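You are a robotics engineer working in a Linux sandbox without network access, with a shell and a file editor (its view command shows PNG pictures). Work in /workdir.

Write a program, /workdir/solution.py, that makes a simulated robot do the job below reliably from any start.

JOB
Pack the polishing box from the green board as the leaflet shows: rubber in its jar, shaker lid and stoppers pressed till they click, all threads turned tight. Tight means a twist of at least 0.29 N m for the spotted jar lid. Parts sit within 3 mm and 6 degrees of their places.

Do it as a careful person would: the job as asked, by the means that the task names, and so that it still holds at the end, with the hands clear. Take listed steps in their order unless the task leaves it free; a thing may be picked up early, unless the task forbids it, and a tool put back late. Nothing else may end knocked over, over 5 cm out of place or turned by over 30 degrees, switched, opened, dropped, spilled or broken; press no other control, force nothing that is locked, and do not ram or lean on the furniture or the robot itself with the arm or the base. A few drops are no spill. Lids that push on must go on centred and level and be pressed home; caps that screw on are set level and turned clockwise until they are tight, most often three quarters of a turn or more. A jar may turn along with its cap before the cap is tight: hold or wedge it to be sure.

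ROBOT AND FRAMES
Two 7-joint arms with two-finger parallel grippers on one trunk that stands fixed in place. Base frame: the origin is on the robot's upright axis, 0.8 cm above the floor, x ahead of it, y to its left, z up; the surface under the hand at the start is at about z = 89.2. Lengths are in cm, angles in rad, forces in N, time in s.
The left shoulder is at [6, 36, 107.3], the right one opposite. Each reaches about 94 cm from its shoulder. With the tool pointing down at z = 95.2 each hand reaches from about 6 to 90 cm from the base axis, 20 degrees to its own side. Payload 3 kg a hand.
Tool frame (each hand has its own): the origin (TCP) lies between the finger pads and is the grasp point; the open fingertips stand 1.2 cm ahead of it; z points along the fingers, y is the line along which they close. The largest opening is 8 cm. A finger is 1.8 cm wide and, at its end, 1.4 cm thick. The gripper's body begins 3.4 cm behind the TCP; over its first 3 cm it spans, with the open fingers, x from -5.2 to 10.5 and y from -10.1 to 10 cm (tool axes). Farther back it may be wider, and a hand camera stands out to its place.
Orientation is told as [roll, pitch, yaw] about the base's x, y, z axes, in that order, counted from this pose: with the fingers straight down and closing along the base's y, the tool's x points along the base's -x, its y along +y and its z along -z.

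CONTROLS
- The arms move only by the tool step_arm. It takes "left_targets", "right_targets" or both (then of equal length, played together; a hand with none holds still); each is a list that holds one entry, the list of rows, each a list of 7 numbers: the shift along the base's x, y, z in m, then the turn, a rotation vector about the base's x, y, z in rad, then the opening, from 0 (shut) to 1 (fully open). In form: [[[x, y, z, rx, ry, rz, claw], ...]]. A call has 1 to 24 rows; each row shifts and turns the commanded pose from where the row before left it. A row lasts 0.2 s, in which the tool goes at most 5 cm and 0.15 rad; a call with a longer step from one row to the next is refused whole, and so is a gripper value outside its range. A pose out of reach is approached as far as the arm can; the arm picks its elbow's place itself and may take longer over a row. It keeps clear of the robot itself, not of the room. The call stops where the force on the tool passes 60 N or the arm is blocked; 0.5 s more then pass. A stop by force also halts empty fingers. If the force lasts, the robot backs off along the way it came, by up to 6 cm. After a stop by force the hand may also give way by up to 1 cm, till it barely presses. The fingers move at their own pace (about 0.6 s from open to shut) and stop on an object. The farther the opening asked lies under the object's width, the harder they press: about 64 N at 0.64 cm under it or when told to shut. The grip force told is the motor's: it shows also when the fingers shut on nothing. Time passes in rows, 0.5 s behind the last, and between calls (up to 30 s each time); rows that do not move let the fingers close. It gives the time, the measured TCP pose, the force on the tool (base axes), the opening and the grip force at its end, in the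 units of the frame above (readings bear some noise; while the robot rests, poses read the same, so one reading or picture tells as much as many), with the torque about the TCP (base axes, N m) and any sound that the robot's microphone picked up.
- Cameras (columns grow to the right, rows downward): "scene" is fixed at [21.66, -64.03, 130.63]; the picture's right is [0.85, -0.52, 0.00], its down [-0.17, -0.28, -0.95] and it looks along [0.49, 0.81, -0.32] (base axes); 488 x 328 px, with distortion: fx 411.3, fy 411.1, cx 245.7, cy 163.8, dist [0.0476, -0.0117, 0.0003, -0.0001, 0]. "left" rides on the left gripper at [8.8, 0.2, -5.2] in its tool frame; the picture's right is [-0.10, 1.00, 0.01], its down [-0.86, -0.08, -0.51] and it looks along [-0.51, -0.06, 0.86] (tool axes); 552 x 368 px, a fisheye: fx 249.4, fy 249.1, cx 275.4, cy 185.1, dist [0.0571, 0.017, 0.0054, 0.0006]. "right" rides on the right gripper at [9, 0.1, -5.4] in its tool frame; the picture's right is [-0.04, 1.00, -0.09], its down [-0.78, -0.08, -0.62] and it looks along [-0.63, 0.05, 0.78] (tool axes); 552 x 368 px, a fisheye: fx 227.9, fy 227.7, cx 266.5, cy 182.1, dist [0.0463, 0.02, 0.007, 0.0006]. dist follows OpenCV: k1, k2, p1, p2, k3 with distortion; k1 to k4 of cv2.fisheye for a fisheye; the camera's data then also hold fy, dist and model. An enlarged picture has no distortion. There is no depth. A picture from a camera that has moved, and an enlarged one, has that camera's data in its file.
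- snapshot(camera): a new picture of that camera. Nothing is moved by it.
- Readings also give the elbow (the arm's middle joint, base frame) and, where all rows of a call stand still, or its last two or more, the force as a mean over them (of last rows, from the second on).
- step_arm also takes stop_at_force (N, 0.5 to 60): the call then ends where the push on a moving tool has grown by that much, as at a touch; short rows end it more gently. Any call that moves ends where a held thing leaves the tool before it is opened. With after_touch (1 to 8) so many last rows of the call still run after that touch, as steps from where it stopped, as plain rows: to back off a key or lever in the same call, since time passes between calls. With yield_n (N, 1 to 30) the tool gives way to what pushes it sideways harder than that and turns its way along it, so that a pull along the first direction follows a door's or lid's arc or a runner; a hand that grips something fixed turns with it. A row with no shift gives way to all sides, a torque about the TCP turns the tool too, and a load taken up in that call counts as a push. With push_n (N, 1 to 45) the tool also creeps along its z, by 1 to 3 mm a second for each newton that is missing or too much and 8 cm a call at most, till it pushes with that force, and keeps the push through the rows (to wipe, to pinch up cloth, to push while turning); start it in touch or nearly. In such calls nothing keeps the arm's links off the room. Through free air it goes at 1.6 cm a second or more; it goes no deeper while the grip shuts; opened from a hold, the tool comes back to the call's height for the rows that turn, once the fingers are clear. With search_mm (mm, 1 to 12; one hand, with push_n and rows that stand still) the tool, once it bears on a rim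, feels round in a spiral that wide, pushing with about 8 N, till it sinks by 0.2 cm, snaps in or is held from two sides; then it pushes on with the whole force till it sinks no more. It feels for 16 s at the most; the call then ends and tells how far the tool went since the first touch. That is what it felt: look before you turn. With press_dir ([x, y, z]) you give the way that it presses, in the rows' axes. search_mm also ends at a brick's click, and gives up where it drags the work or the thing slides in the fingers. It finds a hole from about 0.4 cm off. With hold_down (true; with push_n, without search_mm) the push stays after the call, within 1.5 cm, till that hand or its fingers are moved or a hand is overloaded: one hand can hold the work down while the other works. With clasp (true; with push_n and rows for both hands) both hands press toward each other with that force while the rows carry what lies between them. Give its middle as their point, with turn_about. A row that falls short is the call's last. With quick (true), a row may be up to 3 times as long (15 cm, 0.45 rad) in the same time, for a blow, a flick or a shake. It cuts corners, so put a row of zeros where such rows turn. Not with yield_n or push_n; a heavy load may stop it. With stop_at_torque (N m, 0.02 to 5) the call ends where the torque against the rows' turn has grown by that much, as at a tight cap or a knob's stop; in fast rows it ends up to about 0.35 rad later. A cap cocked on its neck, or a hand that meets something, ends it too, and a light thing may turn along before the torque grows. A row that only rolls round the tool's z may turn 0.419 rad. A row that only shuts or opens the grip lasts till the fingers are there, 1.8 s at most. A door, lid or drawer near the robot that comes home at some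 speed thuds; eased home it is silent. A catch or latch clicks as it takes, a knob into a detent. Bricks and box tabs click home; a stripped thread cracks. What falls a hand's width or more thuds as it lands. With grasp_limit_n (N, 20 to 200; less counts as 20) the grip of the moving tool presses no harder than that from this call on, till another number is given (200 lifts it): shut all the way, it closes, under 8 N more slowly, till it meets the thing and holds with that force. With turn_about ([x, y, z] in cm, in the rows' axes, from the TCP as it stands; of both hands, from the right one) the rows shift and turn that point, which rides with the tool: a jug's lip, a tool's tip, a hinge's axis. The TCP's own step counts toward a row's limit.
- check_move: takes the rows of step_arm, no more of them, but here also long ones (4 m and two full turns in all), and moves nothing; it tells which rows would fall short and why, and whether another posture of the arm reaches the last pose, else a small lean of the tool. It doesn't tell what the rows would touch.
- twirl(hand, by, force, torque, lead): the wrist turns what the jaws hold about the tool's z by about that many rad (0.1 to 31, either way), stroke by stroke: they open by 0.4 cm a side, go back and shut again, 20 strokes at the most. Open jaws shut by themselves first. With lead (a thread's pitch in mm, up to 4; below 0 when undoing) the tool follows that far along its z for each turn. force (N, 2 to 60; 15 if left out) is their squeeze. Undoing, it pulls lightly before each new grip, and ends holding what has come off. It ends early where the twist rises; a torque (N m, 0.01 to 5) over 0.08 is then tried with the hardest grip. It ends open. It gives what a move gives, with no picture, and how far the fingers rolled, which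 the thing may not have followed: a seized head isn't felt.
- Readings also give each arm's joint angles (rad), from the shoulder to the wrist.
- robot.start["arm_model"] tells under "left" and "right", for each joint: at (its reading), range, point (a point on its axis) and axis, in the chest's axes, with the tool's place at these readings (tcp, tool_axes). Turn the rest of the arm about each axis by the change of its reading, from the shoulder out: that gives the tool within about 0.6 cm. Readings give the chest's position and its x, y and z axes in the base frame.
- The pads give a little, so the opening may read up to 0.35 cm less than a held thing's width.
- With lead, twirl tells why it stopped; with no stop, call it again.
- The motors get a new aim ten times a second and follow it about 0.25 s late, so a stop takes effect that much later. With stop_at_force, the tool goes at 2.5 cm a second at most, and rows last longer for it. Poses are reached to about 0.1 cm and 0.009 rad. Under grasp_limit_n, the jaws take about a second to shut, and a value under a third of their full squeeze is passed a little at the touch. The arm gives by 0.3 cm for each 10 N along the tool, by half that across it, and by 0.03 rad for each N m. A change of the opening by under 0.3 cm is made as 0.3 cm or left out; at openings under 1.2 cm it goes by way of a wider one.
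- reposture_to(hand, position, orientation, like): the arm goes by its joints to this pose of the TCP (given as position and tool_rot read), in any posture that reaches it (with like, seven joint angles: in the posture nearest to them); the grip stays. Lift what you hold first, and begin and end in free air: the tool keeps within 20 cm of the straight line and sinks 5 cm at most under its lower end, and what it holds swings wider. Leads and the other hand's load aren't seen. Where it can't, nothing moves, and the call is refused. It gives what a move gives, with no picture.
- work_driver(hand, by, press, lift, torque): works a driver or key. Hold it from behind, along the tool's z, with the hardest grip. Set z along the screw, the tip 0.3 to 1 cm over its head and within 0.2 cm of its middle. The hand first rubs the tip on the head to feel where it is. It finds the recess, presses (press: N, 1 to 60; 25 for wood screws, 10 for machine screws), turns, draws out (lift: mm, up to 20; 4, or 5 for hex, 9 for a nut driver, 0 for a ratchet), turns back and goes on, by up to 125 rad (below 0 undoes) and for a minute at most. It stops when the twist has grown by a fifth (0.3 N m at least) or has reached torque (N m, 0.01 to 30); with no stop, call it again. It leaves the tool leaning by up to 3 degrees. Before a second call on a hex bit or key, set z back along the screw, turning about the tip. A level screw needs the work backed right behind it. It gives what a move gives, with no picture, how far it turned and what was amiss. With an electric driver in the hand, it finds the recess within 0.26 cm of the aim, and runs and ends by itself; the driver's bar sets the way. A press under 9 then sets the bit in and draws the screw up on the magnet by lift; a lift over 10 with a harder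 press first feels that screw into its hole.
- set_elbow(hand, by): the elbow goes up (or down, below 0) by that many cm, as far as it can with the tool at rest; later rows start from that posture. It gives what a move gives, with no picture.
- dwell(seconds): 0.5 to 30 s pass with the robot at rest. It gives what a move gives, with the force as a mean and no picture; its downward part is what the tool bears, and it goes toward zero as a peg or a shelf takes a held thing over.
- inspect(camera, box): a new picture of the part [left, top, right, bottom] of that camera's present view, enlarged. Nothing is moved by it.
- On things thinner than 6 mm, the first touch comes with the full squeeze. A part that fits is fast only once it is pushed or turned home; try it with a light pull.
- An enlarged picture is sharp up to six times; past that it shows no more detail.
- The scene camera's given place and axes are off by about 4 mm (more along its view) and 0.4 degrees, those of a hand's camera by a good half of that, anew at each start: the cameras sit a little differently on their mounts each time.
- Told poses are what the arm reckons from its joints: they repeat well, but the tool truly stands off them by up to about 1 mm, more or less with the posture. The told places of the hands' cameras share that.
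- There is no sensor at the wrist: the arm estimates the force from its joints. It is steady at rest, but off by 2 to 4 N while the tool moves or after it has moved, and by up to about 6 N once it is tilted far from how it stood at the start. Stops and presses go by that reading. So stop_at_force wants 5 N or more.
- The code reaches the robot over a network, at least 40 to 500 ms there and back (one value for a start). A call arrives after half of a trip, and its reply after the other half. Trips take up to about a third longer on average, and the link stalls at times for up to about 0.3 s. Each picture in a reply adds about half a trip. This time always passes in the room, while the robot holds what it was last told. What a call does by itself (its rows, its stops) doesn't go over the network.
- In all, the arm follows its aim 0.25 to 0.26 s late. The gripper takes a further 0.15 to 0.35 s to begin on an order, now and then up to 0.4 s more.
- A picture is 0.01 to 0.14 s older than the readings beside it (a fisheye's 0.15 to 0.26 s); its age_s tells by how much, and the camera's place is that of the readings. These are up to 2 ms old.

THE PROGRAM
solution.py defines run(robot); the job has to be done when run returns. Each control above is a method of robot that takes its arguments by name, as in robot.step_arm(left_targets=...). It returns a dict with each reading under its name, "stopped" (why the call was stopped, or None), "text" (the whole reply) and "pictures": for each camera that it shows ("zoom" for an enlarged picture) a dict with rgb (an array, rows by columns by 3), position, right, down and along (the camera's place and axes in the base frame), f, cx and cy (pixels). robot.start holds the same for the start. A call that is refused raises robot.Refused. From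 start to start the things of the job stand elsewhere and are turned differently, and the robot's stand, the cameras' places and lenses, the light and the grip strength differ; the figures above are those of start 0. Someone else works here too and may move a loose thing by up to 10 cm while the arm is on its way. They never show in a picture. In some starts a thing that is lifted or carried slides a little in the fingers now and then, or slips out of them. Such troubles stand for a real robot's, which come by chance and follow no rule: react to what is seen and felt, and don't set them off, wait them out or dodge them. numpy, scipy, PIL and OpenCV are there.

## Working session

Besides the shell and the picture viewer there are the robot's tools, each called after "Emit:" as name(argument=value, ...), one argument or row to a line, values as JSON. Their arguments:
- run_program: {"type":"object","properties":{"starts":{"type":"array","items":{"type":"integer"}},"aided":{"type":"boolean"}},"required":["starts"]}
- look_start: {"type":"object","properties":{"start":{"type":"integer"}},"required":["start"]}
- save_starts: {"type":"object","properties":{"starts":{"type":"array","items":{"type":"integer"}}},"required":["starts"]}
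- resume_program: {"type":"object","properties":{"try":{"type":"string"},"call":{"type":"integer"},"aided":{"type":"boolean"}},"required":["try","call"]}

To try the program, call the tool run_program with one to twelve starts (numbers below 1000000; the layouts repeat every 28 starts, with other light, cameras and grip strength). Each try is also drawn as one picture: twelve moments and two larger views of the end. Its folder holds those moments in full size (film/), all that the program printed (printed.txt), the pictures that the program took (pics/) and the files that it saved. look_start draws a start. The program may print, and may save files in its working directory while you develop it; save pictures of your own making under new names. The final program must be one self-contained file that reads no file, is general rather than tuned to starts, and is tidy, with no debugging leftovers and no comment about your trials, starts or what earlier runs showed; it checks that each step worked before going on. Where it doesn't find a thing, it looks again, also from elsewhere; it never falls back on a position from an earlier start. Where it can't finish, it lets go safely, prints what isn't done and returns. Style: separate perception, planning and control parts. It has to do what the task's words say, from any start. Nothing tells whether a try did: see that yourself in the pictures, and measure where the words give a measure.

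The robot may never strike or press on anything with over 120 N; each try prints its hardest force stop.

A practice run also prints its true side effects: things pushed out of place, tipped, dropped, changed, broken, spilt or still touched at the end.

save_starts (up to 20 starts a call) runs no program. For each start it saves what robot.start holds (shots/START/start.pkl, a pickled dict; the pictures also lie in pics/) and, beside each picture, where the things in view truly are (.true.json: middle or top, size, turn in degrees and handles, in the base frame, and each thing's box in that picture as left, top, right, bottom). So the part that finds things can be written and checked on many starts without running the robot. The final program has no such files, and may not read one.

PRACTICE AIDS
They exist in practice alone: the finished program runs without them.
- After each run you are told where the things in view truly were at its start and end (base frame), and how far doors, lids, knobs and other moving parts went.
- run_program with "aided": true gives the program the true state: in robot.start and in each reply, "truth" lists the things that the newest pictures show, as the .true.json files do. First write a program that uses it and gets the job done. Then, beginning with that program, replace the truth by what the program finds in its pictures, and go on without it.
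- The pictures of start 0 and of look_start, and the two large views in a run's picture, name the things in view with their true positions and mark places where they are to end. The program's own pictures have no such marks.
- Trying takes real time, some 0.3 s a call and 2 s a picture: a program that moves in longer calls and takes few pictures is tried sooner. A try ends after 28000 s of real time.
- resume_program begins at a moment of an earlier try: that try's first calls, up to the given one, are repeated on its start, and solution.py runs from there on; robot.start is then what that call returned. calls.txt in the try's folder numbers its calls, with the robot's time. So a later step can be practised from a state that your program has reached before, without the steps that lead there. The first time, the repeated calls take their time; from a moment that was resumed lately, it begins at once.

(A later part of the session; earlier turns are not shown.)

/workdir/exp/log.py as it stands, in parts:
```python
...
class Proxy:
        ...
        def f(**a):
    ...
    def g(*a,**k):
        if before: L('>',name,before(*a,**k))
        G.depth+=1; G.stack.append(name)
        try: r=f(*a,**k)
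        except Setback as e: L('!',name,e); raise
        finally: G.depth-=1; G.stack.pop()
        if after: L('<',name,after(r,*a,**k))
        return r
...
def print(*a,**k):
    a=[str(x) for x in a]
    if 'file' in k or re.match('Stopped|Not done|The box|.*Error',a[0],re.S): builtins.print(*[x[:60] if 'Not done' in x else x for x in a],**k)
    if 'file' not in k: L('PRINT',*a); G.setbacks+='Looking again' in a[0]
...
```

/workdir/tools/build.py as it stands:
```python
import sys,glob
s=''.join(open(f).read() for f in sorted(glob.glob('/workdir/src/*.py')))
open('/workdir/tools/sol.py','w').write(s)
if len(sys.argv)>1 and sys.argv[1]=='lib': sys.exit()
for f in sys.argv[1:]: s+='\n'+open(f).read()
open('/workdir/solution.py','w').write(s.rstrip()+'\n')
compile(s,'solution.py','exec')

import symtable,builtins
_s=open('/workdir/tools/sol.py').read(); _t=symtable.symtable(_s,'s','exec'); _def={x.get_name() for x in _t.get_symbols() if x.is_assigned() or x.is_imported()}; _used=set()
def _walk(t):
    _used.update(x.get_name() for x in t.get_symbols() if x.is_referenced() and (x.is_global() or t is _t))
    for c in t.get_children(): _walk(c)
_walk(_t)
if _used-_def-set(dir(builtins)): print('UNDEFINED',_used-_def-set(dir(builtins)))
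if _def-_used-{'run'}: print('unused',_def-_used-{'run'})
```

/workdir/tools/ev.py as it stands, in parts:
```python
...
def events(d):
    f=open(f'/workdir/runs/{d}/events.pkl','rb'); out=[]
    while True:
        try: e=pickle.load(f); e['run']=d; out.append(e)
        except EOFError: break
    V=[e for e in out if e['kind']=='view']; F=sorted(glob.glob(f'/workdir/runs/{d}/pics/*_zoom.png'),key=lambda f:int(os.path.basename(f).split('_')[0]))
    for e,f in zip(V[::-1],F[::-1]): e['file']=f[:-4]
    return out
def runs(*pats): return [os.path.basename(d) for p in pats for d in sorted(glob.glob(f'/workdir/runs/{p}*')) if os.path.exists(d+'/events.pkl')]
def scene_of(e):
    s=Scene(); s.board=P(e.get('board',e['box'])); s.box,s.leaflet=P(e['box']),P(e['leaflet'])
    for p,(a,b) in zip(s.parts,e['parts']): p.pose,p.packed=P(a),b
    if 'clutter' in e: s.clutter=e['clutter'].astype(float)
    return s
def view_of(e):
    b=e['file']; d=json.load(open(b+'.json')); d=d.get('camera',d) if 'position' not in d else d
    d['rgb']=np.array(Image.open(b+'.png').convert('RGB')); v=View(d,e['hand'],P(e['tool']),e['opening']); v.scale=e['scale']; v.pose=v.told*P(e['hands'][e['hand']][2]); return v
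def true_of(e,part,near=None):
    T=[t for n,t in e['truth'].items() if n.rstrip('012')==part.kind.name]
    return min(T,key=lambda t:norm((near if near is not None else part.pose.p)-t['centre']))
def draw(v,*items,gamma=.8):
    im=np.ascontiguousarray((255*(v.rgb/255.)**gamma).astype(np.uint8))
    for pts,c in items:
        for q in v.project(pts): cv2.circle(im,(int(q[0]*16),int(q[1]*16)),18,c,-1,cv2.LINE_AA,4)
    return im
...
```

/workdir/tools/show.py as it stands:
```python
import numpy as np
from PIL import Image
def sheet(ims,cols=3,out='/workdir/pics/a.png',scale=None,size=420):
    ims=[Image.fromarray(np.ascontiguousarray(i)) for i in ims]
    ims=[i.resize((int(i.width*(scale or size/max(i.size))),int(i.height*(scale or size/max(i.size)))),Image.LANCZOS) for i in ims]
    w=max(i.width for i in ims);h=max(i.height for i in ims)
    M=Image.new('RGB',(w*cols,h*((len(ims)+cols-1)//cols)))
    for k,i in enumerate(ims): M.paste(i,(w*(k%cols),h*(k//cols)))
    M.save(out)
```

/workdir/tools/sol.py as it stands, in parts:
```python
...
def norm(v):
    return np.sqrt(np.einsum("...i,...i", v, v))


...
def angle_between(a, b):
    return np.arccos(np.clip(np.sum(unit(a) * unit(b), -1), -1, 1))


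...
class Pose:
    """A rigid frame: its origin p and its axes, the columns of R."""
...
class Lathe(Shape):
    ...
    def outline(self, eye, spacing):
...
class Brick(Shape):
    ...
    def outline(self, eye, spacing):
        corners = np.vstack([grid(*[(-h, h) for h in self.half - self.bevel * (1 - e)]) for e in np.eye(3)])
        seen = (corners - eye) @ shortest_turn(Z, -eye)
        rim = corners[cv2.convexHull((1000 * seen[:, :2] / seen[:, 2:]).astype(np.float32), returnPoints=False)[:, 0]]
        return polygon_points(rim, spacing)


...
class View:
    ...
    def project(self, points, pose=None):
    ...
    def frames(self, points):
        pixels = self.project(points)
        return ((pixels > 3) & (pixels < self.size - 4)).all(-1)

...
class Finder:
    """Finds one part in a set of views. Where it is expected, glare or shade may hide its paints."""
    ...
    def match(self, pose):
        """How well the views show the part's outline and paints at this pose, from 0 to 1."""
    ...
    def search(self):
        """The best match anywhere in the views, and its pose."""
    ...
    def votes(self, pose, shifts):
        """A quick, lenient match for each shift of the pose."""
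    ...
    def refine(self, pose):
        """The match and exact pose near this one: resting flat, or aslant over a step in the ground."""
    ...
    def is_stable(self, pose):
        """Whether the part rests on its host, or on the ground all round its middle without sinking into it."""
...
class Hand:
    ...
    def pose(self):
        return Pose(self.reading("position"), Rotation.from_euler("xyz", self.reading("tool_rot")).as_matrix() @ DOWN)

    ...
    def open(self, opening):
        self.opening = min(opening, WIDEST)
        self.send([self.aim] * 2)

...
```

View /workdir/pics/a.png

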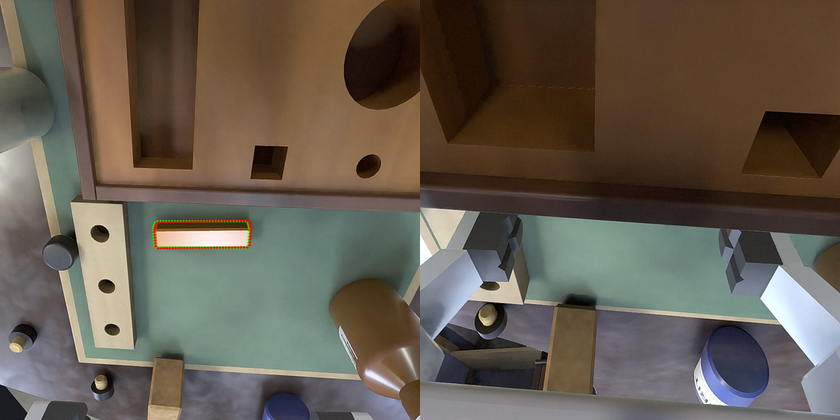

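```bash
cd /workdir && sed -n 333,372p runs/036_start98/log.txt | cut -c1-260
```

```text
 267 461s l24 [42.03, 46.9, 120.29] [0.0, 0.0, -0.15] F [0.0, 1.0, -3.0] Mz -0.06 w 0.0  
 268 463s l4 [37.87, 52.02, 122.23] [0.0, 0.0, 0.0] F [0.0, 2.0, -1.0] Mz 0.05 w 0.0  
 > run shellac stick: [67.26, -3.36, 92.04] tilt 90 err [-0.04, 0.14, 0.04] true tilt 90 right leans [0, 0, 45, -45] w 6.0 at [0.0, -1.3, 0.0] cost 5.9 to [51.34, 1.87, 90.85] rest
   270 468s r24 [65.17, -7.2, 106.77] [0.0, 0.0, 1.25] F [2.0, -1.0, 0.0] Mz 0.02 w 6.8  
   271 470s r4 [67.45, -3.44, 106.79] [0.0, 0.0, 1.36] F [0.0, 0.0, 0.0] Mz -0.01 w 6.8  
   272 inspect
   273 472s r8 [67.43, -3.42, 94.95] [0.0, 0.0, 1.36] F [0.0, -1.0, -1.0] Mz -0.03 w 6.8  
   274 inspect
   275 473s r2 [67.37, -3.49, 95.06] [0.0, 0.0, 1.34] F [-1.0, -1.0, 0.0] Mz 0.0 w 6.8  
   276 476s r10 [67.35, -3.49, 93.9] [0.0, 0.0, 1.34] F [2.0, -2.0, 1.0] Mz 0.17 w 6.8 {'stop_at_force': 6.0} stopped in row 9 (right hand): the force on the tool changed by as much as was asked; the commanded pose now lies on the row's line, as far along as t
   277 477s r3 [67.3, -3.46, 95.88] [0.0, 0.0, 1.34] F [1.0, -2.0, 0.0] Mz -0.14 w 6.8  
   278 479s r6 [67.29, -3.44, 106.98] [0.0, 0.0, 1.34] F [0.0, -2.0, 0.0] Mz -0.13 w 6.8  
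   ! take the shellac stick was missed
  ! run the shellac stick was missed
 PRINT Looking again: the shellac stick was missed.
  280 482s r12 [65.64, 8.4, 119.9] [-0.22, -0.12, 1.05] F [0.0, -1.0, 1.0] Mz 0.05 w 0.0  
  281 inspect
  282 inspect
 < follow_box [73.89, 10.82, 91.4] true [73.9, 10.8, 93.9] board [74.09, 10.75, 91.4] true [74.1, 10.8, 92.1]
 > locate shellac stick: [67.42, -3.48, 92.02] tilt 90 err [0.12, 0.02, 0.02] true tilt 90
  284 487s r15 [62.48, 4.03, 113.09] [-0.01, 0.51, 2.09] F [-2.0, 0.0, 1.0] Mz 0.26 w 0.0  
  285 inspect
  287 490s r8 [57.22, -5.5, 112.39] [-0.45, 0.24, 2.03] F [1.0, -1.0, 0.0] Mz 0.19 w 0.0  
  288 inspect
  290 492s r9 [58.76, 8.14, 109.67] [-0.55, 0.55, 1.24] F [0.0, -1.0, 1.0] Mz 0.45 w 0.0  
  291 inspect
 < locate shellac stick: [67.28, -3.43, 92.01] tilt 90 err [-0.02, 0.07, 0.01] true tilt 90
> advance =========== ['shellac stick'] call 291 t 492 cpu 59
 292 502s r24 [40.4, -44.99, 121.42] [-0.09, -0.03, 0.16] F [1.0, -1.0, 0.0] Mz 0.13 w 0.0  
 293 504s r4 [37.93, -51.93, 122.46] [-0.01, 0.0, 0.0] F [1.0, -2.0, 1.0] Mz 0.0 w 0.0  
 > run shellac stick: [67.28, -3.43, 92.01] tilt 90 err [-0.02, 0.07, 0.01] true tilt 90 left leans [0, 0, 45, -45] w 6.0 at [0.0, -1.3, 0.0] cost 6.6 to [45.73, -17.35, 90.85] rest
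   295 509s l24 [63.07, 4.48, 106.91] [0.0, 0.0, -1.55] F [1.0, 0.0, -3.0] Mz -0.06 w 6.69  
   296 511s l6 [67.3, -3.4, 106.85] [0.0, -0.01, -1.81] F [0.0, 1.0, 0.0] Mz -0.03 w 6.69  
   297 inspect
   298 514s l8 [67.29, -3.42, 95.05] [0.0, -0.01, -1.81] F [0.0, 1.0, -2.0] Mz 0.04 w 6.69  
   299 inspect
   ! take the shellac stick is not where it was
  ! run the shellac stick is not where it was
 PRINT Looking again: the shellac stick is not where it was.
  301 519s l21 [64.85, 13.15, 119.85] [0.16, -0.19, -0.71] F [-1.0, -2.0, -1.0] Mz 0.05 w 0.0  
```

```bash
cd /workdir && cat > exp/st1.py <<'E'
import re,glob,collections,numpy as np
D=collections.defaultdict(list); Pz=collections.defaultdict(list)
for d in sorted(glob.glob('runs/02[5-9]_*')+glob.glob('runs/036_*')):
    try: Ls=open(d+'/log.txt').read().split('\n')
    except: continue
    for i,l in enumerate(Ls):
        m=re.search(r'< shows_down (\w+) \[([\d.]+), ([\d.]+)\]',l)
        if m:
            nm=next((re.search(r'< confirm ([a-z ]+):',x) for x in Ls[i:i+20] if '< confirm' in x),None)
            if nm: D[nm[1]].append((float(m[2]),float(m[3]),m[1],d[5:]))
        m=re.search(r'> press ([a-z ]+): \[[^\]]*, ([\d.]+)\]',l)
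        if m:
            x=next((x for x in Ls[i:i+20] if 'stop_at_force' in x),None)
            if x: Pz[m[1]].append((round(float(re.search(r'\[[^\]]*, ([\d.]+)\]',x)[1])-float(m[2])-1.2-(1.1 if m[1]=='stopper' else .55),2),re.findall(r'\[[^\]]*\]',x)[1],d[5:]))
for k,v in D.items():
    a=np.array([x[:2] for x in v]); print(k,len(v),'seated pct',np.percentile(a[:,0],[0,5,25,50,100]).round(2),'diff',np.percentile(a[:,0]-a[:,1],[0,5,25,50]).round(2)); print('   ',sorted(v,key=lambda x:x[0]-x[1])[:4])
for k,v in Pz.items(): print(k,np.percentile([x[0] for x in v],[0,5,25,50,75,95,100]),sorted(v)[-6:])
E
./py exp/st1.py
```

```text
jar 42 seated pct [0.74 0.85 1.04 1.2  1.28] diff [0.66 0.74 0.89 1.04]
    [(0.74, 0.08, 'True', '036_start98'), (0.85, 0.12, 'True', '025_start16'), (0.82, 0.08, 'True', '029_start90'), (0.96, 0.19, 'True', '028_start19')]
rubber 41 seated pct [0.57 0.67 0.75 0.86 1.11] diff [0.06 0.26 0.34 0.44]
    [(1.0, 0.94, 'True', '036_start104'), (0.75, 0.57, 'True', '036_start98'), (0.57, 0.31, 'True', '027_start15'), (0.72, 0.45, 'True', '028_start44')]
spotted jar lid 43 seated pct [0.98 1.06 1.15 1.2  1.27] diff [-0.07  0.09  0.22  0.37]
    [(0.98, 1.05, 'False', '029_start93'), (1.03, 1.07, 'False', '027_start17'), (1.24, 1.16, 'True', '029_start85'), (1.21, 1.08, 'True', '036_start104')]
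shaker 40 seated pct [0.81 0.83 0.87 0.9  1.06] diff [0.51 0.55 0.65 0.72]
    [(0.86, 0.35, 'True', '036_start101'), (0.85, 0.32, 'True', '027_start17'), (0.88, 0.33, 'True', '029_start93'), (0.85, 0.23, 'True', '025_start15')]
shaker lid 37 seated pct [0.88 0.91 0.98 1.01 1.1 ] diff [0.01 0.02 0.11 0.15]
    [(0.99, 0.98, 'True', '029_start93'), (1.01, 0.99, 'True', '027_start14'), (1.02, 1.0, 'True', '029_start84'), (1.05, 1.02, 'True', '028_start26')]
shellac stick 37 seated pct [0.05 0.62 0.74 0.9  1.06] diff [0.04 0.2  0.32 0.39]
    [(0.05, 0.01, 'False', '036_start106'), (0.74, 0.65, 'True', '029_start87'), (0.9, 0.67, 'True', '029_start90'), (0.86, 0.62, 'True', '036_start100')]
cork block 45 seated pct [0.   0.   0.75 0.87 1.2 ] diff [-0.28 -0.23  0.4   0.57]
    [(0.0, 0.28, 'False', '025_start11'), (0.0, 0.25, 'False', '025_start1'), (0.0, 0.25, 'False', '029_start90'), (0.0, 0.14, 'False', '029_start94')]
polish bottle 36 seated pct [0.55 0.68 0.75 0.8  1.12] diff [0.32 0.39 0.49 0.56]
    [(0.55, 0.23, 'True', '027_start12'), (0.67, 0.32, 'True', '036_start106'), (0.69, 0.29, 'True', '029_start94'), (0.72, 0.31, 'True', '029_start91')]
spirit bottle 36 seated pct [0.75 0.78 0.83 0.91 1.09] diff [0.43 0.44 0.5  0.6 ]
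    [(0.86, 0.43, 'True', '036_start88'), (0.92, 0.49, 'True', '029_start87'), (0.85, 0.41, 'True', '036_start97'), (0.8, 0.36, 'True', '036_start96')]
oil bottle 36 seated pct [0.59 0.62 0.78 0.82 1.01] diff [0.31 0.36 0.44 0.51]
    [(0.59, 0.28, 'True', '029_start84'), (0.61, 0.3, 'True', '027_start12'), (0.91, 0.54, 'True', '029_start90'), (0.7, 0.31, 'True', '036_start106')]
stopper 110 seated pct [0.39 0.72 0.91 1.04 1.21] diff [0.02 0.17 0.36 0.58]
    [(0.72, 0.7, 'True', '036_start96'), (1.0, 0.93, 'True', '029_start95'), (0.39, 0.29, 'False', '025_start11'), (1.08, 0.97, 'True', '036_start103')]
brush 36 seated pct [0.52 0.64 0.8  0.86 1.02] diff [0.34 0.4  0.55 0.62]
    [(0.67, 0.33, 'True', '036_start99'), (0.52, 0.12, 'True', '028_start41'), (0.78, 0.38, 'True', '036_start96'), (0.56, 0.1, 'True', '029_start90')]
shaker lid [-0.18  -0.154 -0.1   -0.08  -0.06  -0.018  0.05 ] [(-0.05, '[0.01, -0.01, -1.17]', '036_start104'), (-0.04, '[-0.01, 0.0, -1.54]', '036_start101'), (-0.02, '[0.0, 0.0, -1.57]', '025_start9'), (-0.02, '[0.0, 0.0, -1.6]', '029_start89'), (-0.01, '[0.0, 0.0, -1.39]', '036_start88'), (0.05, '[0.0, 0.0, -1.51]', '036_start96')]
stopper [-0.32  -0.176 -0.09  -0.07  -0.06   0.04   0.66 ] [(0.04, '[0.0, -0.17, -0.39]', '029_start90'), (0.04, '[0.0, -0.17, -0.73]', '028_start21'), (0.05, '[0.0, -0.18, -0.39]', '029_start90'), (0.07, '[0.0, -0.35, -0.88]', '029_start93'), (0.09, '[0.0, -0.35, -0.87]', '025_start9'), (0.66, '[0.0, 0.0, 1.11]', '036_start96')]
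```

```bash
cd /workdir && grep -n "stopper" runs/036_start96/log.txt | cut -c1-220 | head -60
```

```text
80:stopper: [48.04, -29.88, 92.15] tilt 0 err [-0.06, 0.02, -0.05] true tilt 0
81:stopper: [65.76, -33.09, 92.07] tilt 60 err [0.66, -0.09, -0.13] true tilt 0
82:stopper: [44.71, -17.43, 90.95] tilt 0 err [0.01, 0.07, -0.05] true tilt 0
892:> advance =========== ['stopper of the polish bottle', 'stopper of the spirit bottle', 'stopper of the oil bottle'] call 716 t 1313 cpu 143
893: > run stopper: [47.86, -29.8, 92.15] tilt 0 err [-0.24, 0.1, -0.05] true tilt 0 right leans [15, 15] w 2.1 at [0.49, 0.0, 1.54] cost 2.8 to [70.63, -8.46, 102.38] SEAT
902:  < take stopper: [48.06, -29.91, 92.18] tilt 0 err [-0.04, -0.01, -0.02] true tilt 0
903:  726 1334s r6 [48.47, -30.23, 97.28] [0.0, 0.26, -0.71] F [-1.0, 0.0, 0.0] Mz 0.05 w 1.86   stopper1@[48.2, -29.9, 95.8] y86.0 t0
904:  727 1340s r24 [67.37, -11.03, 106.5] [-0.04, 0.2, 1.29] F [-1.0, 1.0, -1.0] Mz 0.14 w 1.86   stopper1@[67.4, -11.3, 105.0] y-159.0 t5
905:  728 1342s r7 [70.58, -7.9, 107.19] [0.01, 0.26, 1.63] F [1.0, 1.0, -1.0] Mz -0.02 w 1.86   stopper1@[70.6, -8.3, 105.7] y-140.0 t0
907:  < regard stopper: [70.6, -8.37, 105.62] tilt 0 err [0.0, -0.07, -0.08] true tilt 0 match 0.67
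909:  730 1344s r5 [70.66, -7.96, 105.56] [0.0, 0.27, 1.63] F [1.0, 1.0, 0.0] Mz 0.05 w 1.86   stopper1@[70.7, -8.4, 104.1] y-140.0 t1
912:  < regard stopper: [70.63, -8.5, 104.1] tilt 1 err [0.03, -0.1, -0.1] true tilt 1 match 0.62
915:   733 1350s r19 [70.61, -8.02, 103.83] [-0.01, 0.26, 1.62] F [2.0, 1.0, -2.0] Mz 0.04 w 1.86 {'stop_at_force': 6.0} stopped in row 18 (right hand): the force on the tool changed by as much as was asked; the commande
920: < run stopper: [70.63, -8.46, 102.38] tilt 0 err [-0.07, 0.04, -0.02] true tilt 0
923: < confirm stopper: [70.63, -8.46, 102.38] tilt 0 err [-0.07, 0.04, -0.02] true tilt 0
924:> advance =========== ['stopper of the polish bottle', 'stopper of the spirit bottle', 'stopper of the oil bottle'] call 737 t 1354 cpu 145
925: > press stopper: [70.63, -8.46, 102.38] tilt 0 err [-0.07, 0.04, -0.02] true tilt 0
928:  741 1363s r4 [70.62, -8.45, 104.46] [-0.01, -0.01, 1.1] F [-2.0, -3.0, 24.0] Mz 0.14 w 0.0 {'push_n': 25} heard: snap stopper1@[70.7, -8.5, 102.2] y-140.0 t0
930: < press None stopper: [70.63, -8.46, 102.38] tilt 0 err [-0.07, 0.04, 0.18] true tilt 0
931:> advance =========== ['stopper of the spirit bottle', 'stopper of the oil bottle'] call 742 t 1364 cpu 145
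932: > run stopper: [65.55, -33.18, 92.07] tilt 60 err [0.45, -0.18, -0.13] true tilt 0 right leans [12, 68] w 2.1 at [0.72, 0.0, 1.33] cost 3.1 to [67.34, -14.98, 102.38] SEAT
940:  < take stopper: [65.74, -33.04, 92.06] tilt 60 err [0.64, -0.04, -0.14] true tilt 0
941:  751 1382s r8 [64.94, -33.15, 98.14] [0.19, 0.14, -0.17] F [0.0, 1.0, -2.0] Mz 0.14 w 2.01   stopper2@[65.0, -33.0, 97.0] y-70.0 t0
942:  752 1386s r19 [67.73, -15.56, 106.8] [0.0, 1.18, -1.16] F [0.0, -1.0, 0.0] Mz 0.1 w 2.01   stopper2@[67.3, -14.7, 106.2] y-131.0 t60
944:  < regard stopper: [67.45, -14.92, 105.55] tilt 0 err [0.15, -0.22, -0.75] true tilt 60 match 0.55
946:  754 1388s r4 [67.55, -15.71, 105.33] [0.0, 1.18, -1.16] F [-1.0, 0.0, 0.0] Mz 0.09 w 2.01   stopper2@[67.1, -14.8, 104.8] y-131.0 t60
948:  < regard stopper: [67.34, -15.16, 104.26] tilt 0 err [0.24, -0.36, -0.54] true tilt 60 match 0.86
950:  756 1390s r2 [67.33, -15.54, 105.11] [0.0, 1.18, -1.16] F [-1.0, 0.0, 0.0] Mz 0.02 w 2.01   stopper2@[66.9, -14.7, 104.6] y-131.0 t60
953:  < regard stopper: [67.19, -15.05, 104.09] tilt 1 err [0.19, -0.35, -0.51] true tilt 60 match 0.86
956:  760 1394s r2 [67.5, -15.53, 105.07] [0.0, 1.18, -1.16] F [-3.0, -1.0, 2.0] Mz -0.12 w 2.01   stopper2@[67.1, -14.6, 104.5] y-131.0 t60
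957:  761 1395s r2 [67.43, -15.61, 105.18] [0.0, 1.18, -1.16] F [-1.0, 0.0, 1.0] Mz 0.01 w 2.01   stopper2@[67.0, -14.7, 104.6] y-131.0 t60
959:   762 1399s r19 [67.42, -15.61, 103.61] [0.0, 1.18, -1.16] F [0.0, 1.0, 1.0] Mz 0.16 w 2.01 {'stop_at_force': 6.0} stopped in row 14 (right hand): the force on the tool changed by as much as was asked; the commanded
961:  763 1400s r2 [67.41, -15.6, 103.61] [0.0, 1.18, -1.16] F [0.0, 1.0, 1.0] Mz 0.18 w 4.03   stopper2@[67.2, -14.7, 103.0] y-135.0 t73
964: < run stopper: [67.34, -14.98, 102.38] tilt 0 err [0.14, -0.28, -0.62] true tilt 73
967: < confirm stopper: [67.34, -14.98, 102.38] tilt 0 err [0.14, -0.28, -0.62] true tilt 73
968:> advance =========== ['stopper of the spirit bottle', 'stopper of the oil bottle'] call 766 t 1402 cpu 148
969: > press stopper: [67.34, -14.98, 102.38] tilt 0 err [0.14, -0.28, -0.62] true tilt 73
976:  774 1417s r4 [67.56, -14.95, 105.26] [-0.03, -0.01, 1.11] F [-4.0, -4.0, 42.0] Mz 0.07 w 0.0 {'push_n': 45.0}  stopper2@[67.4, -14.7, 103.0] y-135.0 t76
982:  780 1425s r5 [67.37, -14.96, 105.31] [-0.01, 0.0, 1.11] F [2.0, -1.0, 6.0] Mz 0.05 w 0.0   stopper2@[67.3, -14.7, 102.9] y-135.0 t73
983:  ! press the stopper did not click
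984: PRINT Looking again: the stopper did not click.
992: > locate stopper: [67.36, -14.93, 102.38] tilt 0 err [0.06, -0.23, -0.62] true tilt 74
999: < locate stopper: [70.67, -8.46, 102.29] tilt 0 err [-0.03, 0.04, 0.09] true tilt 0
1000:> advance =========== ['stopper of the spirit bottle', 'stopper of the oil bottle'] call 797 t 1446 cpu 155
1001: > run stopper: [70.67, -8.46, 102.29] tilt 0 err [-0.03, 0.04, 0.09] true tilt 0 right leans [0, 0] w 2.1 at [0.0, 0.0, 1.3] cost 2.5 to [67.36, -14.93, 102.38] SEAT
1008:   805 1465s r3 [70.77, -8.17, 103.35] [-0.01, 0.0, 1.1] F [0.0, 0.0, 1.0] Mz 0.1 w 1.95 {'grasp_limit_n': 45} heard: pop stopper1@[70.6, -8.4, 102.4] y-140.0 t0
1009:  < take stopper: [70.76, -8.16, 101.99] tilt 0 err [0.16, 0.24, -0.41] true tilt 0
1010:  806 1467s r6 [70.73, -8.14, 107.15] [0.0, 0.0, 1.1] F [0.0, 0.0, -1.0] Mz 0.11 w 1.95   stopper1@[70.6, -8.4, 106.2] y-140.0 t0
1011:  807 1469s r7 [67.32, -14.93, 106.85] [0.0, 0.0, 1.1] F [0.0, 1.0, 0.0] Mz 0.19 w 1.95   stopper1@[67.2, -15.2, 105.8] y-140.0 t0
1013:  < regard stopper: [67.33, -14.92, 105.6] tilt 0 err [0.13, 0.28, -0.2] true tilt 0 match 0.57
1015:  809 1471s r5 [67.41, -14.92, 106.2] [-0.01, 0.0, 1.1] F [-2.0, -3.0, 15.0] Mz 0.13 w 1.95   stopper1@[67.3, -15.2, 105.2] y-140.0 t1 stopper2@[67.3, -14.6, 102.9] y-135.0 t77
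1017:  811 1474s r3 [67.44, -14.85, 106.14] [-0.01, -0.01, 1.11] F [-1.0, -4.0, 35.0] Mz 0.12 w 1.95   stopper2@[67.3, -14.6, 102.9] y-135.0 t81
1018:  812 1475s r2 [67.44, -14.76, 106.09] [-0.01, -0.01, 1.1] F [-1.0, -3.0, 43.0] Mz 0.09 w 1.95   stopper1@[67.3, -15.0, 105.1] y-141.0 t3
1020:  < regard stopper: [67.45, -14.75, 104.84] tilt 0 err [0.15, 0.25, -0.26] true tilt 3 match 0.74
1022:  814 1476s r3 [67.41, -14.96, 105.48] [-0.01, -0.01, 1.1] F [-2.0, -3.0, 48.0] Mz 0.16 w 2.01   stopper1@[67.3, -15.2, 105.1] y-144.0 t9 stopper2@[67.4, -14.7, 103.0] y-134.0 t85
1024:  < regard stopper: [67.43, -14.95, 104.63] tilt 1 err [0.23, 0.25, -0.47] true tilt 9 match 0.60
1027:  817 1480s r2 [67.61, -14.87, 105.55] [-0.01, -0.01, 1.1] F [0.0, 1.0, 6.0] Mz 0.08 w 1.98  stopped in row 2 (right hand): the force on the tool passed its limit at 65 N (the readings are from after the stop); the 
1029:   818 1484s r17 [51.09, 5.01, 94.05] [0.01, 0.0, 1.74] F [1.0, 0.0, -1.0] Mz 0.06 w 1.98   stopper2@[51.2, 4.7, 93.6] y-108.0 t9 stopper1@[70.9, -12.4, 96.7] y163.0 t60
1032:   < regard stopper: [51.07, 4.98, 93.43] tilt 6 err [-0.13, 0.28, -0.17] true tilt 9 match 1.00
1034:   821 1488s r5 [51.18, 5.07, 92.46] [0.0, 0.1, 1.74] F [1.0, 0.0, 1.0] Mz 0.07 w 1.98   stopper2@[51.3, 4.7, 92.1] y-107.0 t4
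```

```bash
cd /workdir && cat > exp/st2.py <<'E'
from ev import *
d='036_start96'
E=[e for e in events(d) if e['kind']=='view' and 742<=e['n']<=797]
ims=[]
for e in E:
    s=scene_of(e); p=s.parts[12]; v=view_of(e); f=Finder(s,p,[v],True)
    print(e['n'],e['stack'][-1],round(f.match(p.pose),2),round(Finder(s,p,[v]).match(p.pose),2))
    if e['stack'][-1]!='follow_box': ims.append(draw(v,(f.outline(v,p.pose)[0],(0,255,0))))
sheet(ims,cols=3)
E
./py exp/st2.py
```

```text
745 take 0.42 0.4
747 take 0.56 0.55
753 regard 0.68 0.66
755 regard 0.63 0.61
758 regard 0.74 0.72
766 confirm 0.5 0.46
783 follow_box 0.37 0.32
784 follow_box 0.37 0.31
787 follow_box 0.56 0.47
788 follow_box 0.66 0.57
791 locate 0.39 0.36
794 locate 0.43 0.39
797 locate 0.39 0.32
```

View /workdir/pics/a.png

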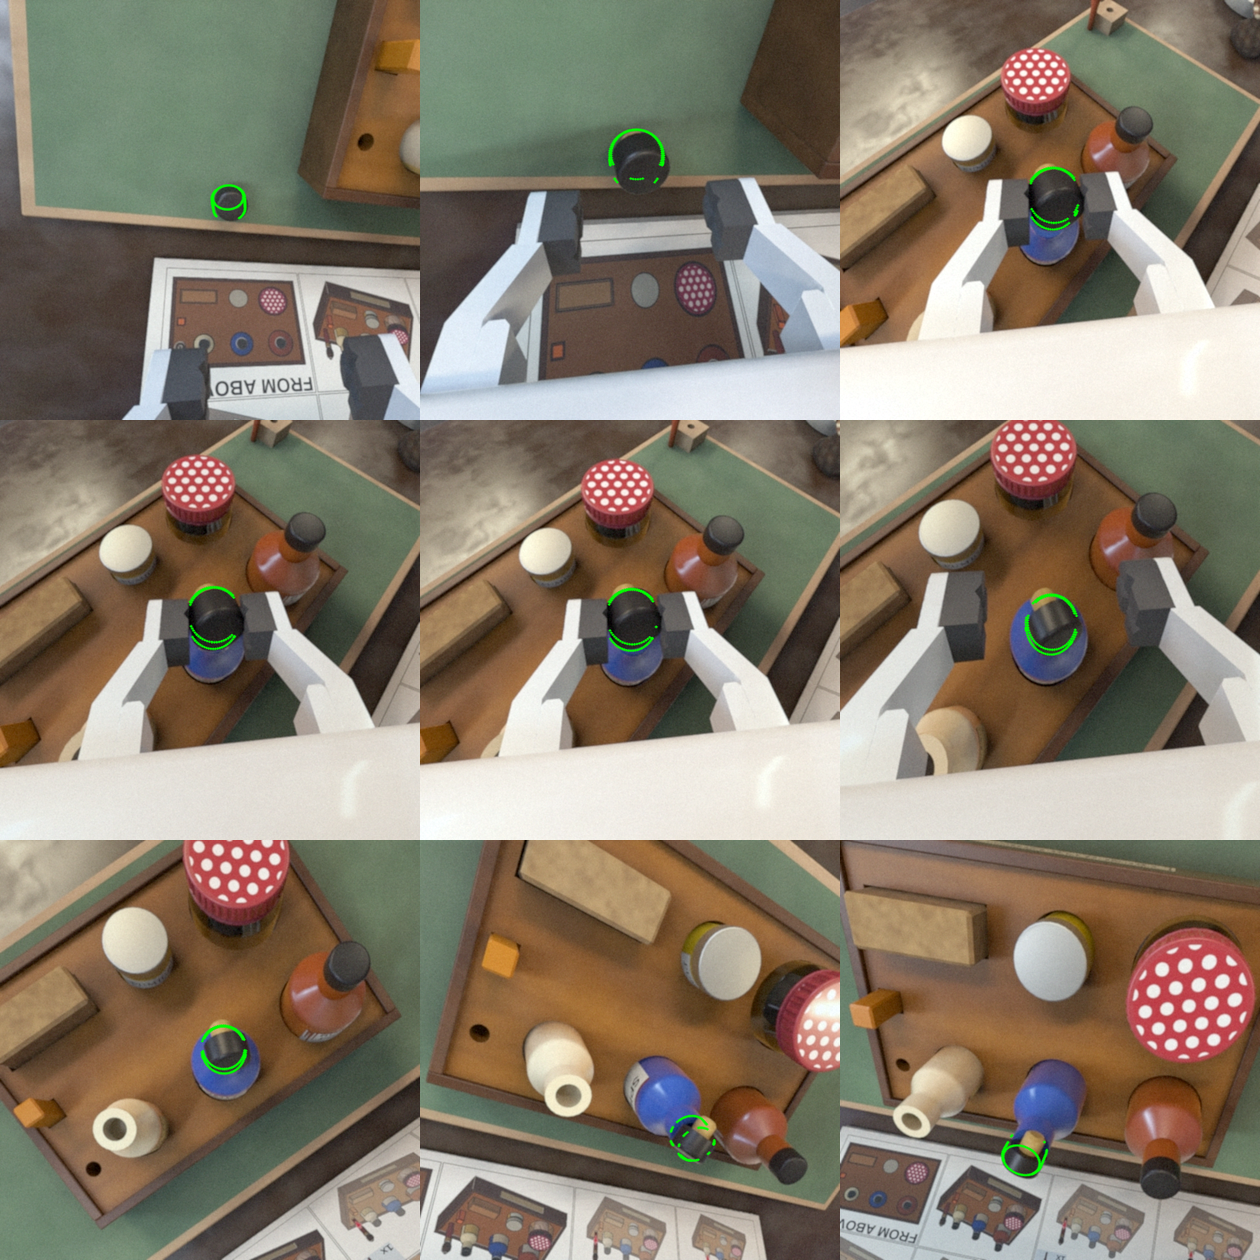

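```bash
cd /workdir && cat > exp/st3.py <<'E'
from ev import *
d='036_start96'
EE=events(d); A=[e for e in EE if e['kind']=='advance'][0]
V=[view_of(e) for e in EE if e['kind']=='view' and e['stack']==['survey']]
V=V[5:8]+V[12:15]
s=scene_of(A); p=s.parts[12]; f=Finder(s,p,[v for v in V if v.frames(p.pose.p)])
print(len(f.views),f.match(p.pose),f.is_stable(p.pose))
T=Pose([65.1,-33,92.15]); sc,q=f.refine(T); print(sc,q.p,q.axis,f.match(q),f.is_stable(q),f.match(T),f.votes(T,np.zeros((1,3))),f.votes(p.pose,np.zeros((1,3))))
s.parts[13].pose=None
_r=Finder.refine
def r(self,pose):
    o=_r(self,pose); print('  refine',pose.p,pose.axis,'->',round(o[0],2),o[1].p,o[1].axis); return o
Finder.refine=r
print(Finder(s,p,V).search())
ims=[]
for v in f.views:
    im=draw(v); c=v.project(p.pose.p).astype(int); ims.append(im[max(c[1]-50,0):c[1]+50,max(c[0]-50,0):c[0]+50])
sheet(ims)
V=[view_of(e) for e in EE if e['kind']=='view' and e['n'] in (745,747)]
for q in (T,p.pose): Finder(s,p,V,True).refine(q)
E
./py exp/st3.py
```

```text
3 0.8813270380672649 True
0.7706664358652103 [ 65.12 -33.01  92.19] [-0.  0.  1.] 0.7706664358652103 True 0.7482297199001214 [0.53] [0.55]
  refine [ 65.01 -33.01  92.18] [0. 0. 1.] -> 0.77 [ 65.12 -33.01  92.19] [-0.  0.  1.]
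  refine [ 44.58 -17.47  90.98] [0. 0. 1.] -> 0.81 [ 44.71 -17.43  90.95] [-0. -0.  1.]
  refine [ 65.79 -33.01  92.04] [-0.86 -0.1   0.5 ] -> 0.88 [ 65.76 -33.09  92.07] [-0.86  0.14  0.5 ]
  refine [ 65.79 -33.01  92.13] [-0.99 -0.12  0.  ] -> 0.62 [ 65.94 -32.99  92.15] [-1.   -0.04 -0.  ]
(np.float64(0.8813270380672649), <sol.Pose object at 0x7f6b3edb01d0>)
  refine [ 65.1  -33.    92.15] [0. 0. 1.] -> 1.11 [ 65.11 -32.99  92.18] [-0. -0.  1.]
  refine [ 65.76 -33.09  92.07] [-0.86  0.14  0.5 ] -> 0.8 [ 65.73 -33.04  92.06] [-0.86  0.07  0.5 ]
```

View /workdir/pics/a.png

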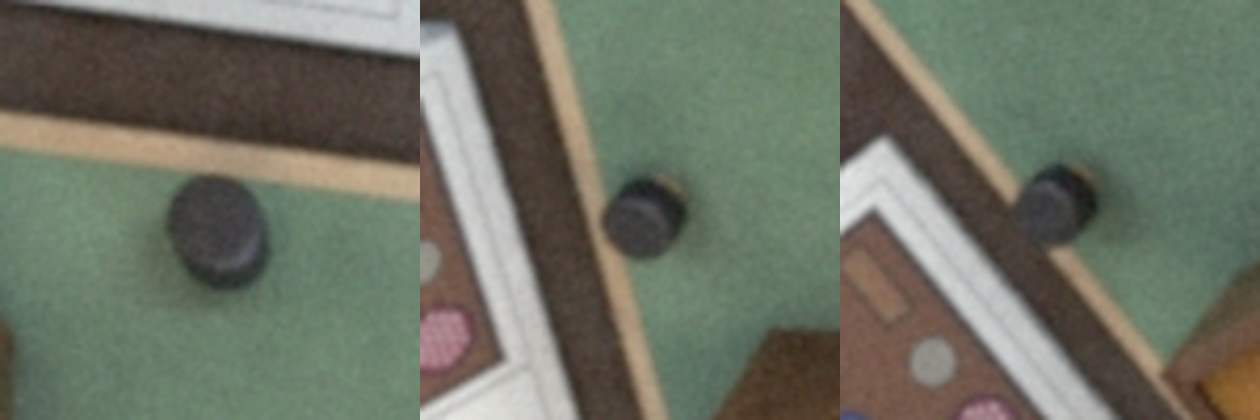

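```bash
cd /workdir && cat > exp/riv.py <<'E'
from ev import *
import time
R=runs('028','029','036')[int(sys.argv[1])::2]
for d in R:
    E=[e for e in events(d) if e['kind']=='view' and 'take' in e['stack']]
    for a,b in zip(E,E[1:]):
        if b['n']-a['n']>4 or a['part']!=b['part']: continue
        s=scene_of(a); p=s.parts[a['part']]; V=[view_of(a),view_of(b)]; t0=time.time()
        f=Finder(s,p,V,True); sc,pose=f.refine(p.pose); g=Finder(s,p,V); sc2=g.refine(p.pose)[0]; rs,rp=g.search(); t=true_of(b,p)
        tl=lambda q:round(np.degrees(angle_between(q.axis,Z)))
        last=Finder(s,p,V[1:],True)
        print(d,a['n'],p.kind.name.replace(' ','_'),f'{sc:.2f} {sc2:.2f} {rs:.2f} last {last.match(pose):.2f} {last.outline(V[1],pose)[2]:.2f} err {norm(pose.p-t["centre"]):.2f} {norm(rp.p-t["centre"]) if rp else 99:.2f} tilts',tl(pose),rp and tl(rp),t.get('tilt',0),f'{time.time()-t0:.1f}',flush=True)
E
(./py exp/riv.py 0 > /tmp/riv0.txt 2>&1 &) ; timeout 560 ./py exp/riv.py 1 > /tmp/riv1.txt 2>&1; cat /tmp/riv?.txt | wc -l; cat /tmp/riv?.txt | awk '$6>$5+0.04 || $11>0.35'
```

```text
495
028_start15 115 rubber 0.98 0.97 0.99 last 1.04 0.87 err 0.42 0.41 tilts 4 4 0 1.7
028_start21 363 shellac_stick 1.00 0.92 0.97 last 0.94 1.00 err 0.25 0.12 tilts 90 90 90 1.3
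028_start21 368 shellac_stick 1.09 1.01 1.06 last 1.03 1.00 err 0.25 0.12 tilts 90 90 90 1.2
029_start84 86 rubber 1.09 0.96 0.93 last 1.03 1.00 err 0.44 0.46 tilts 0 0 0 1.1
029_start86 54 jar 0.69 0.67 0.67 last 0.10 1.00 err 7.22 7.22 tilts 0 0 0 1.5
029_start92 168 shaker 0.50 0.48 0.49 last 0.04 0.87 err 5.94 5.94 tilts 0 0 0 2.4
029_start94 162 shaker 0.78 0.70 0.81 last 0.82 1.00 err 0.18 0.07 tilts 0 0 0 1.5
036_start104 103 rubber 0.60 0.58 0.58 last 0.03 0.96 err 9.15 9.15 tilts 0 0 88 3.4
036_start104 485 stopper 0.36 0.33 0.93 last 0.27 1.00 err 0.47 0.05 tilts 0 60 60 1.7
036_start106 481 shellac_stick 0.84 0.29 0.44 last 0.85 1.00 err 0.24 4.77 tilts 90 90 90 3.5
028_start19 429 stopper 0.65 0.59 0.60 last 0.15 0.74 err 5.12 5.12 tilts 0 0 92 4.6
029_start89 80 rubber 1.11 1.08 1.09 last 1.01 1.00 err 0.44 0.44 tilts 0 0 0 1.4
029_start91 91 rubber 0.66 0.59 0.60 last 0.12 0.96 err 6.81 6.78 tilts 0 0 0 3.0
036_start101 77 rubber 1.00 0.97 0.87 last 1.03 0.92 err 0.39 0.33 tilts 0 0 0 1.4
036_start103 79 rubber 0.88 0.85 0.91 last 0.81 1.00 err 0.17 0.20 tilts 0 0 0 1.2
036_start88 418 shellac_stick 0.65 0.64 0.64 last 0.02 1.00 err 6.69 6.69 tilts 90 90 90 3.5
```

```bash
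cd /workdir && cat /tmp/riv?.txt | awk '$11<0.5{print $3,$4,$8}' | ./py -c "
import sys,collections,numpy as np
D=collections.defaultdict(list)
for l in sys.stdin:
    k,a,b=l.split(); D[k].append((float(a),float(b)))
for k,v in D.items(): v=np.array(v); print(k,len(v),np.percentile(v[:,0],[0,5,25,50]).round(2),np.percentile(v[:,1],[0,5,25,50]).round(2))
"; cat /tmp/riv?.txt | awk '($14-$15)^2>100'
```

```text
jar 31 [0.96 1.07 1.12 1.16] [1.05 1.06 1.12 1.16]
rubber 33 [0.67 0.75 0.83 0.98] [0.63 0.78 0.93 1.02]
spotted_jar_lid 28 [1.03 1.09 1.16 1.19] [0.87 1.07 1.15 1.18]
shaker 32 [0.66 0.69 0.81 0.9 ] [0.65 0.73 0.81 0.9 ]
brush 28 [0.6  0.66 0.83 0.93] [0.69 0.75 0.84 0.92]
shaker_lid 33 [0.59 0.83 0.9  0.93] [0.77 0.82 0.92 0.96]
spirit_bottle 43 [0.71 0.94 1.01 1.05] [0.88 0.91 0.99 1.06]
polish_bottle 35 [0.8  0.81 0.9  0.95] [0.77 0.8  0.9  0.92]
shellac_stick 57 [0.77 0.87 1.   1.13] [0.63 0.83 0.99 1.15]
cork_block 34 [0.9  0.95 1.13 1.18] [0.76 0.94 1.11 1.2 ]
oil_bottle 40 [0.78 0.83 0.99 1.04] [0.78 0.81 0.98 1.  ]
stopper 96 [0.36 0.87 0.96 1.03] [0.27 0.8  0.93 0.99]
028_start15 580 brush 0.66 0.56 0.00 last 0.86 1.00 err 0.29 99.00 tilts 87 None 87 3.4
036_start104 485 stopper 0.36 0.33 0.93 last 0.27 1.00 err 0.47 0.05 tilts 0 60 60 1.7
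036_start96 745 stopper 0.81 0.80 1.08 last 0.86 0.69 err 0.65 0.03 tilts 60 0 0 1.6
029_start89 98 spotted_jar_lid 1.03 1.03 0.81 last 1.15 0.95 err 0.15 0.10 tilts 13 169 13 2.0
029_start93 109 spotted_jar_lid 1.16 1.16 0.64 last 1.30 0.86 err 0.08 0.16 tilts 22 161 22 2.7
036_start88 656 stopper 1.13 1.13 0.64 last 1.06 1.00 err 0.06 0.67 tilts 60 0 60 5.1
```

```bash
cd /workdir && cat tools/ed.py && grep -n "OF_BOX\|\.packed\|\.done\|sum(STEPS" src/* tools/*.py exp/log.py | grep -v "^tools/sol.py"; cat tools/resume.py
```

```text
def sub(path,*pairs):
    path='/workdir/'+path; s=open(path).read()
    for a,b in zip(pairs[::2],pairs[1::2]):
        assert s.count(a)==1,(path,s.count(a),a)
        s=s.replace(a,b)
    open(path,'w').write(s)
def between(path,a,b,new):
    path='/workdir/'+path; s=open(path).read(); i=s.index(a); j=s.index(b,i+1) if b else len(s)
    open(path,'w').write(s[:i]+new+s[j:])
src/25_kit.py:47:OF_BOX = {WALLS, INSET, *POCKETS.values()}
src/28_scene.py:64:        return self.box if area in OF_BOX else self.board
src/28_scene.py:74:            heights[area.covers(places[area in OF_BOX])] = area.height
src/35_box.py:79:    empty = set(POCKETS) - {part.kind.name for part in scene.parts if part.packed}
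src/40_parts.py:197:        hosts = [part.kind for part in self.scene.parts if part.packed]
src/40_parts.py:198:        return [step for step in sum(STEPS, []) if step.kind is self.kind and step.host in hosts]
src/58_plan.py:89:        self.cleared = Relief(scene, part, *(other for other in scene.parts if not other.packed))
src/58_plan.py:300:            if not other.packed and gaps.min() < 1.4:
src/78_job.py:10:        self.done = []
src/78_job.py:13:        return [step for step in group if step not in self.done]
src/78_job.py:38:        pairs = [(step, part) for step in pending for part in self.scene.parts if part.kind is step.kind and not part.packed]
src/78_job.py:70:        part.packed = True
src/78_job.py:71:        self.done.append(step)
src/78_job.py:89:    left = [step.name for step in packer.pending(sum(STEPS, []))]
tools/ev.py:8:ALLSTEPS=sum(STEPS,[])
tools/ev.py:20:    for p,(a,b) in zip(s.parts,e['parts']): p.pose,p.packed=P(a),b
exp/log.py:46:    return dict(n=G.n,box=pp(s.box),board=pp(s.board),leaflet=pp(s.leaflet),parts=[(pp(p.pose),p.packed) for p in s.parts],done=[sum(STEPS,[]).index(x) for x in k.done],
exp/log.py:74:    c=G.carry; event('view',hand=h.name,tool=pp(v.tool),opening=v.opening,scale=v.scale,stack=list(G.stack),part=c and c.scene.parts.index(c.part),held=c and pp(getattr(c,"held",None)),step=c and c.move.seat.step and sum(STEPS,[]).index(c.move.seat.step))
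exp/log.py:103:        for p,(a,b) in zip(s.parts,S['parts']): p.pose,p.packed=P(a),b
exp/log.py:104:        k.done=[sum(STEPS,[])[i] for i in S['done']]
"""resume.py RUNDIR CALL [count]: builds a solution that takes up the state saved at the advance with that call number"""
import sys,pickle,base64,zlib,subprocess,numpy as np
def events(d):
    f=open(f'/workdir/runs/{d}/events.pkl','rb')
    while True:
        try: yield pickle.load(f)
        except EOFError: return
if __name__=='__main__':
    d,n=sys.argv[1],int(sys.argv[2])
    S=[e for e in events(d) if e['kind']=='advance' and e['n']==n][0]
    S['start']=pickle.load(open(f'/workdir/runs/{d}/start.pkl','rb')); S['count']=int(sys.argv[3]) if len(sys.argv)>3 else 0
    for p in S['start']['pictures'].values(): p['rgb']=np.zeros_like(p['rgb'])
    open('/tmp/res.py','w').write(f"RESUME=pickle.loads(zlib.decompress(base64.b64decode({base64.b64encode(zlib.compress(pickle.dumps(S)))!r})))\n")
    subprocess.run(['python3','/workdir/tools/build.py','/workdir/exp/log.py','/tmp/res.py',*sys.argv[4:]])
```

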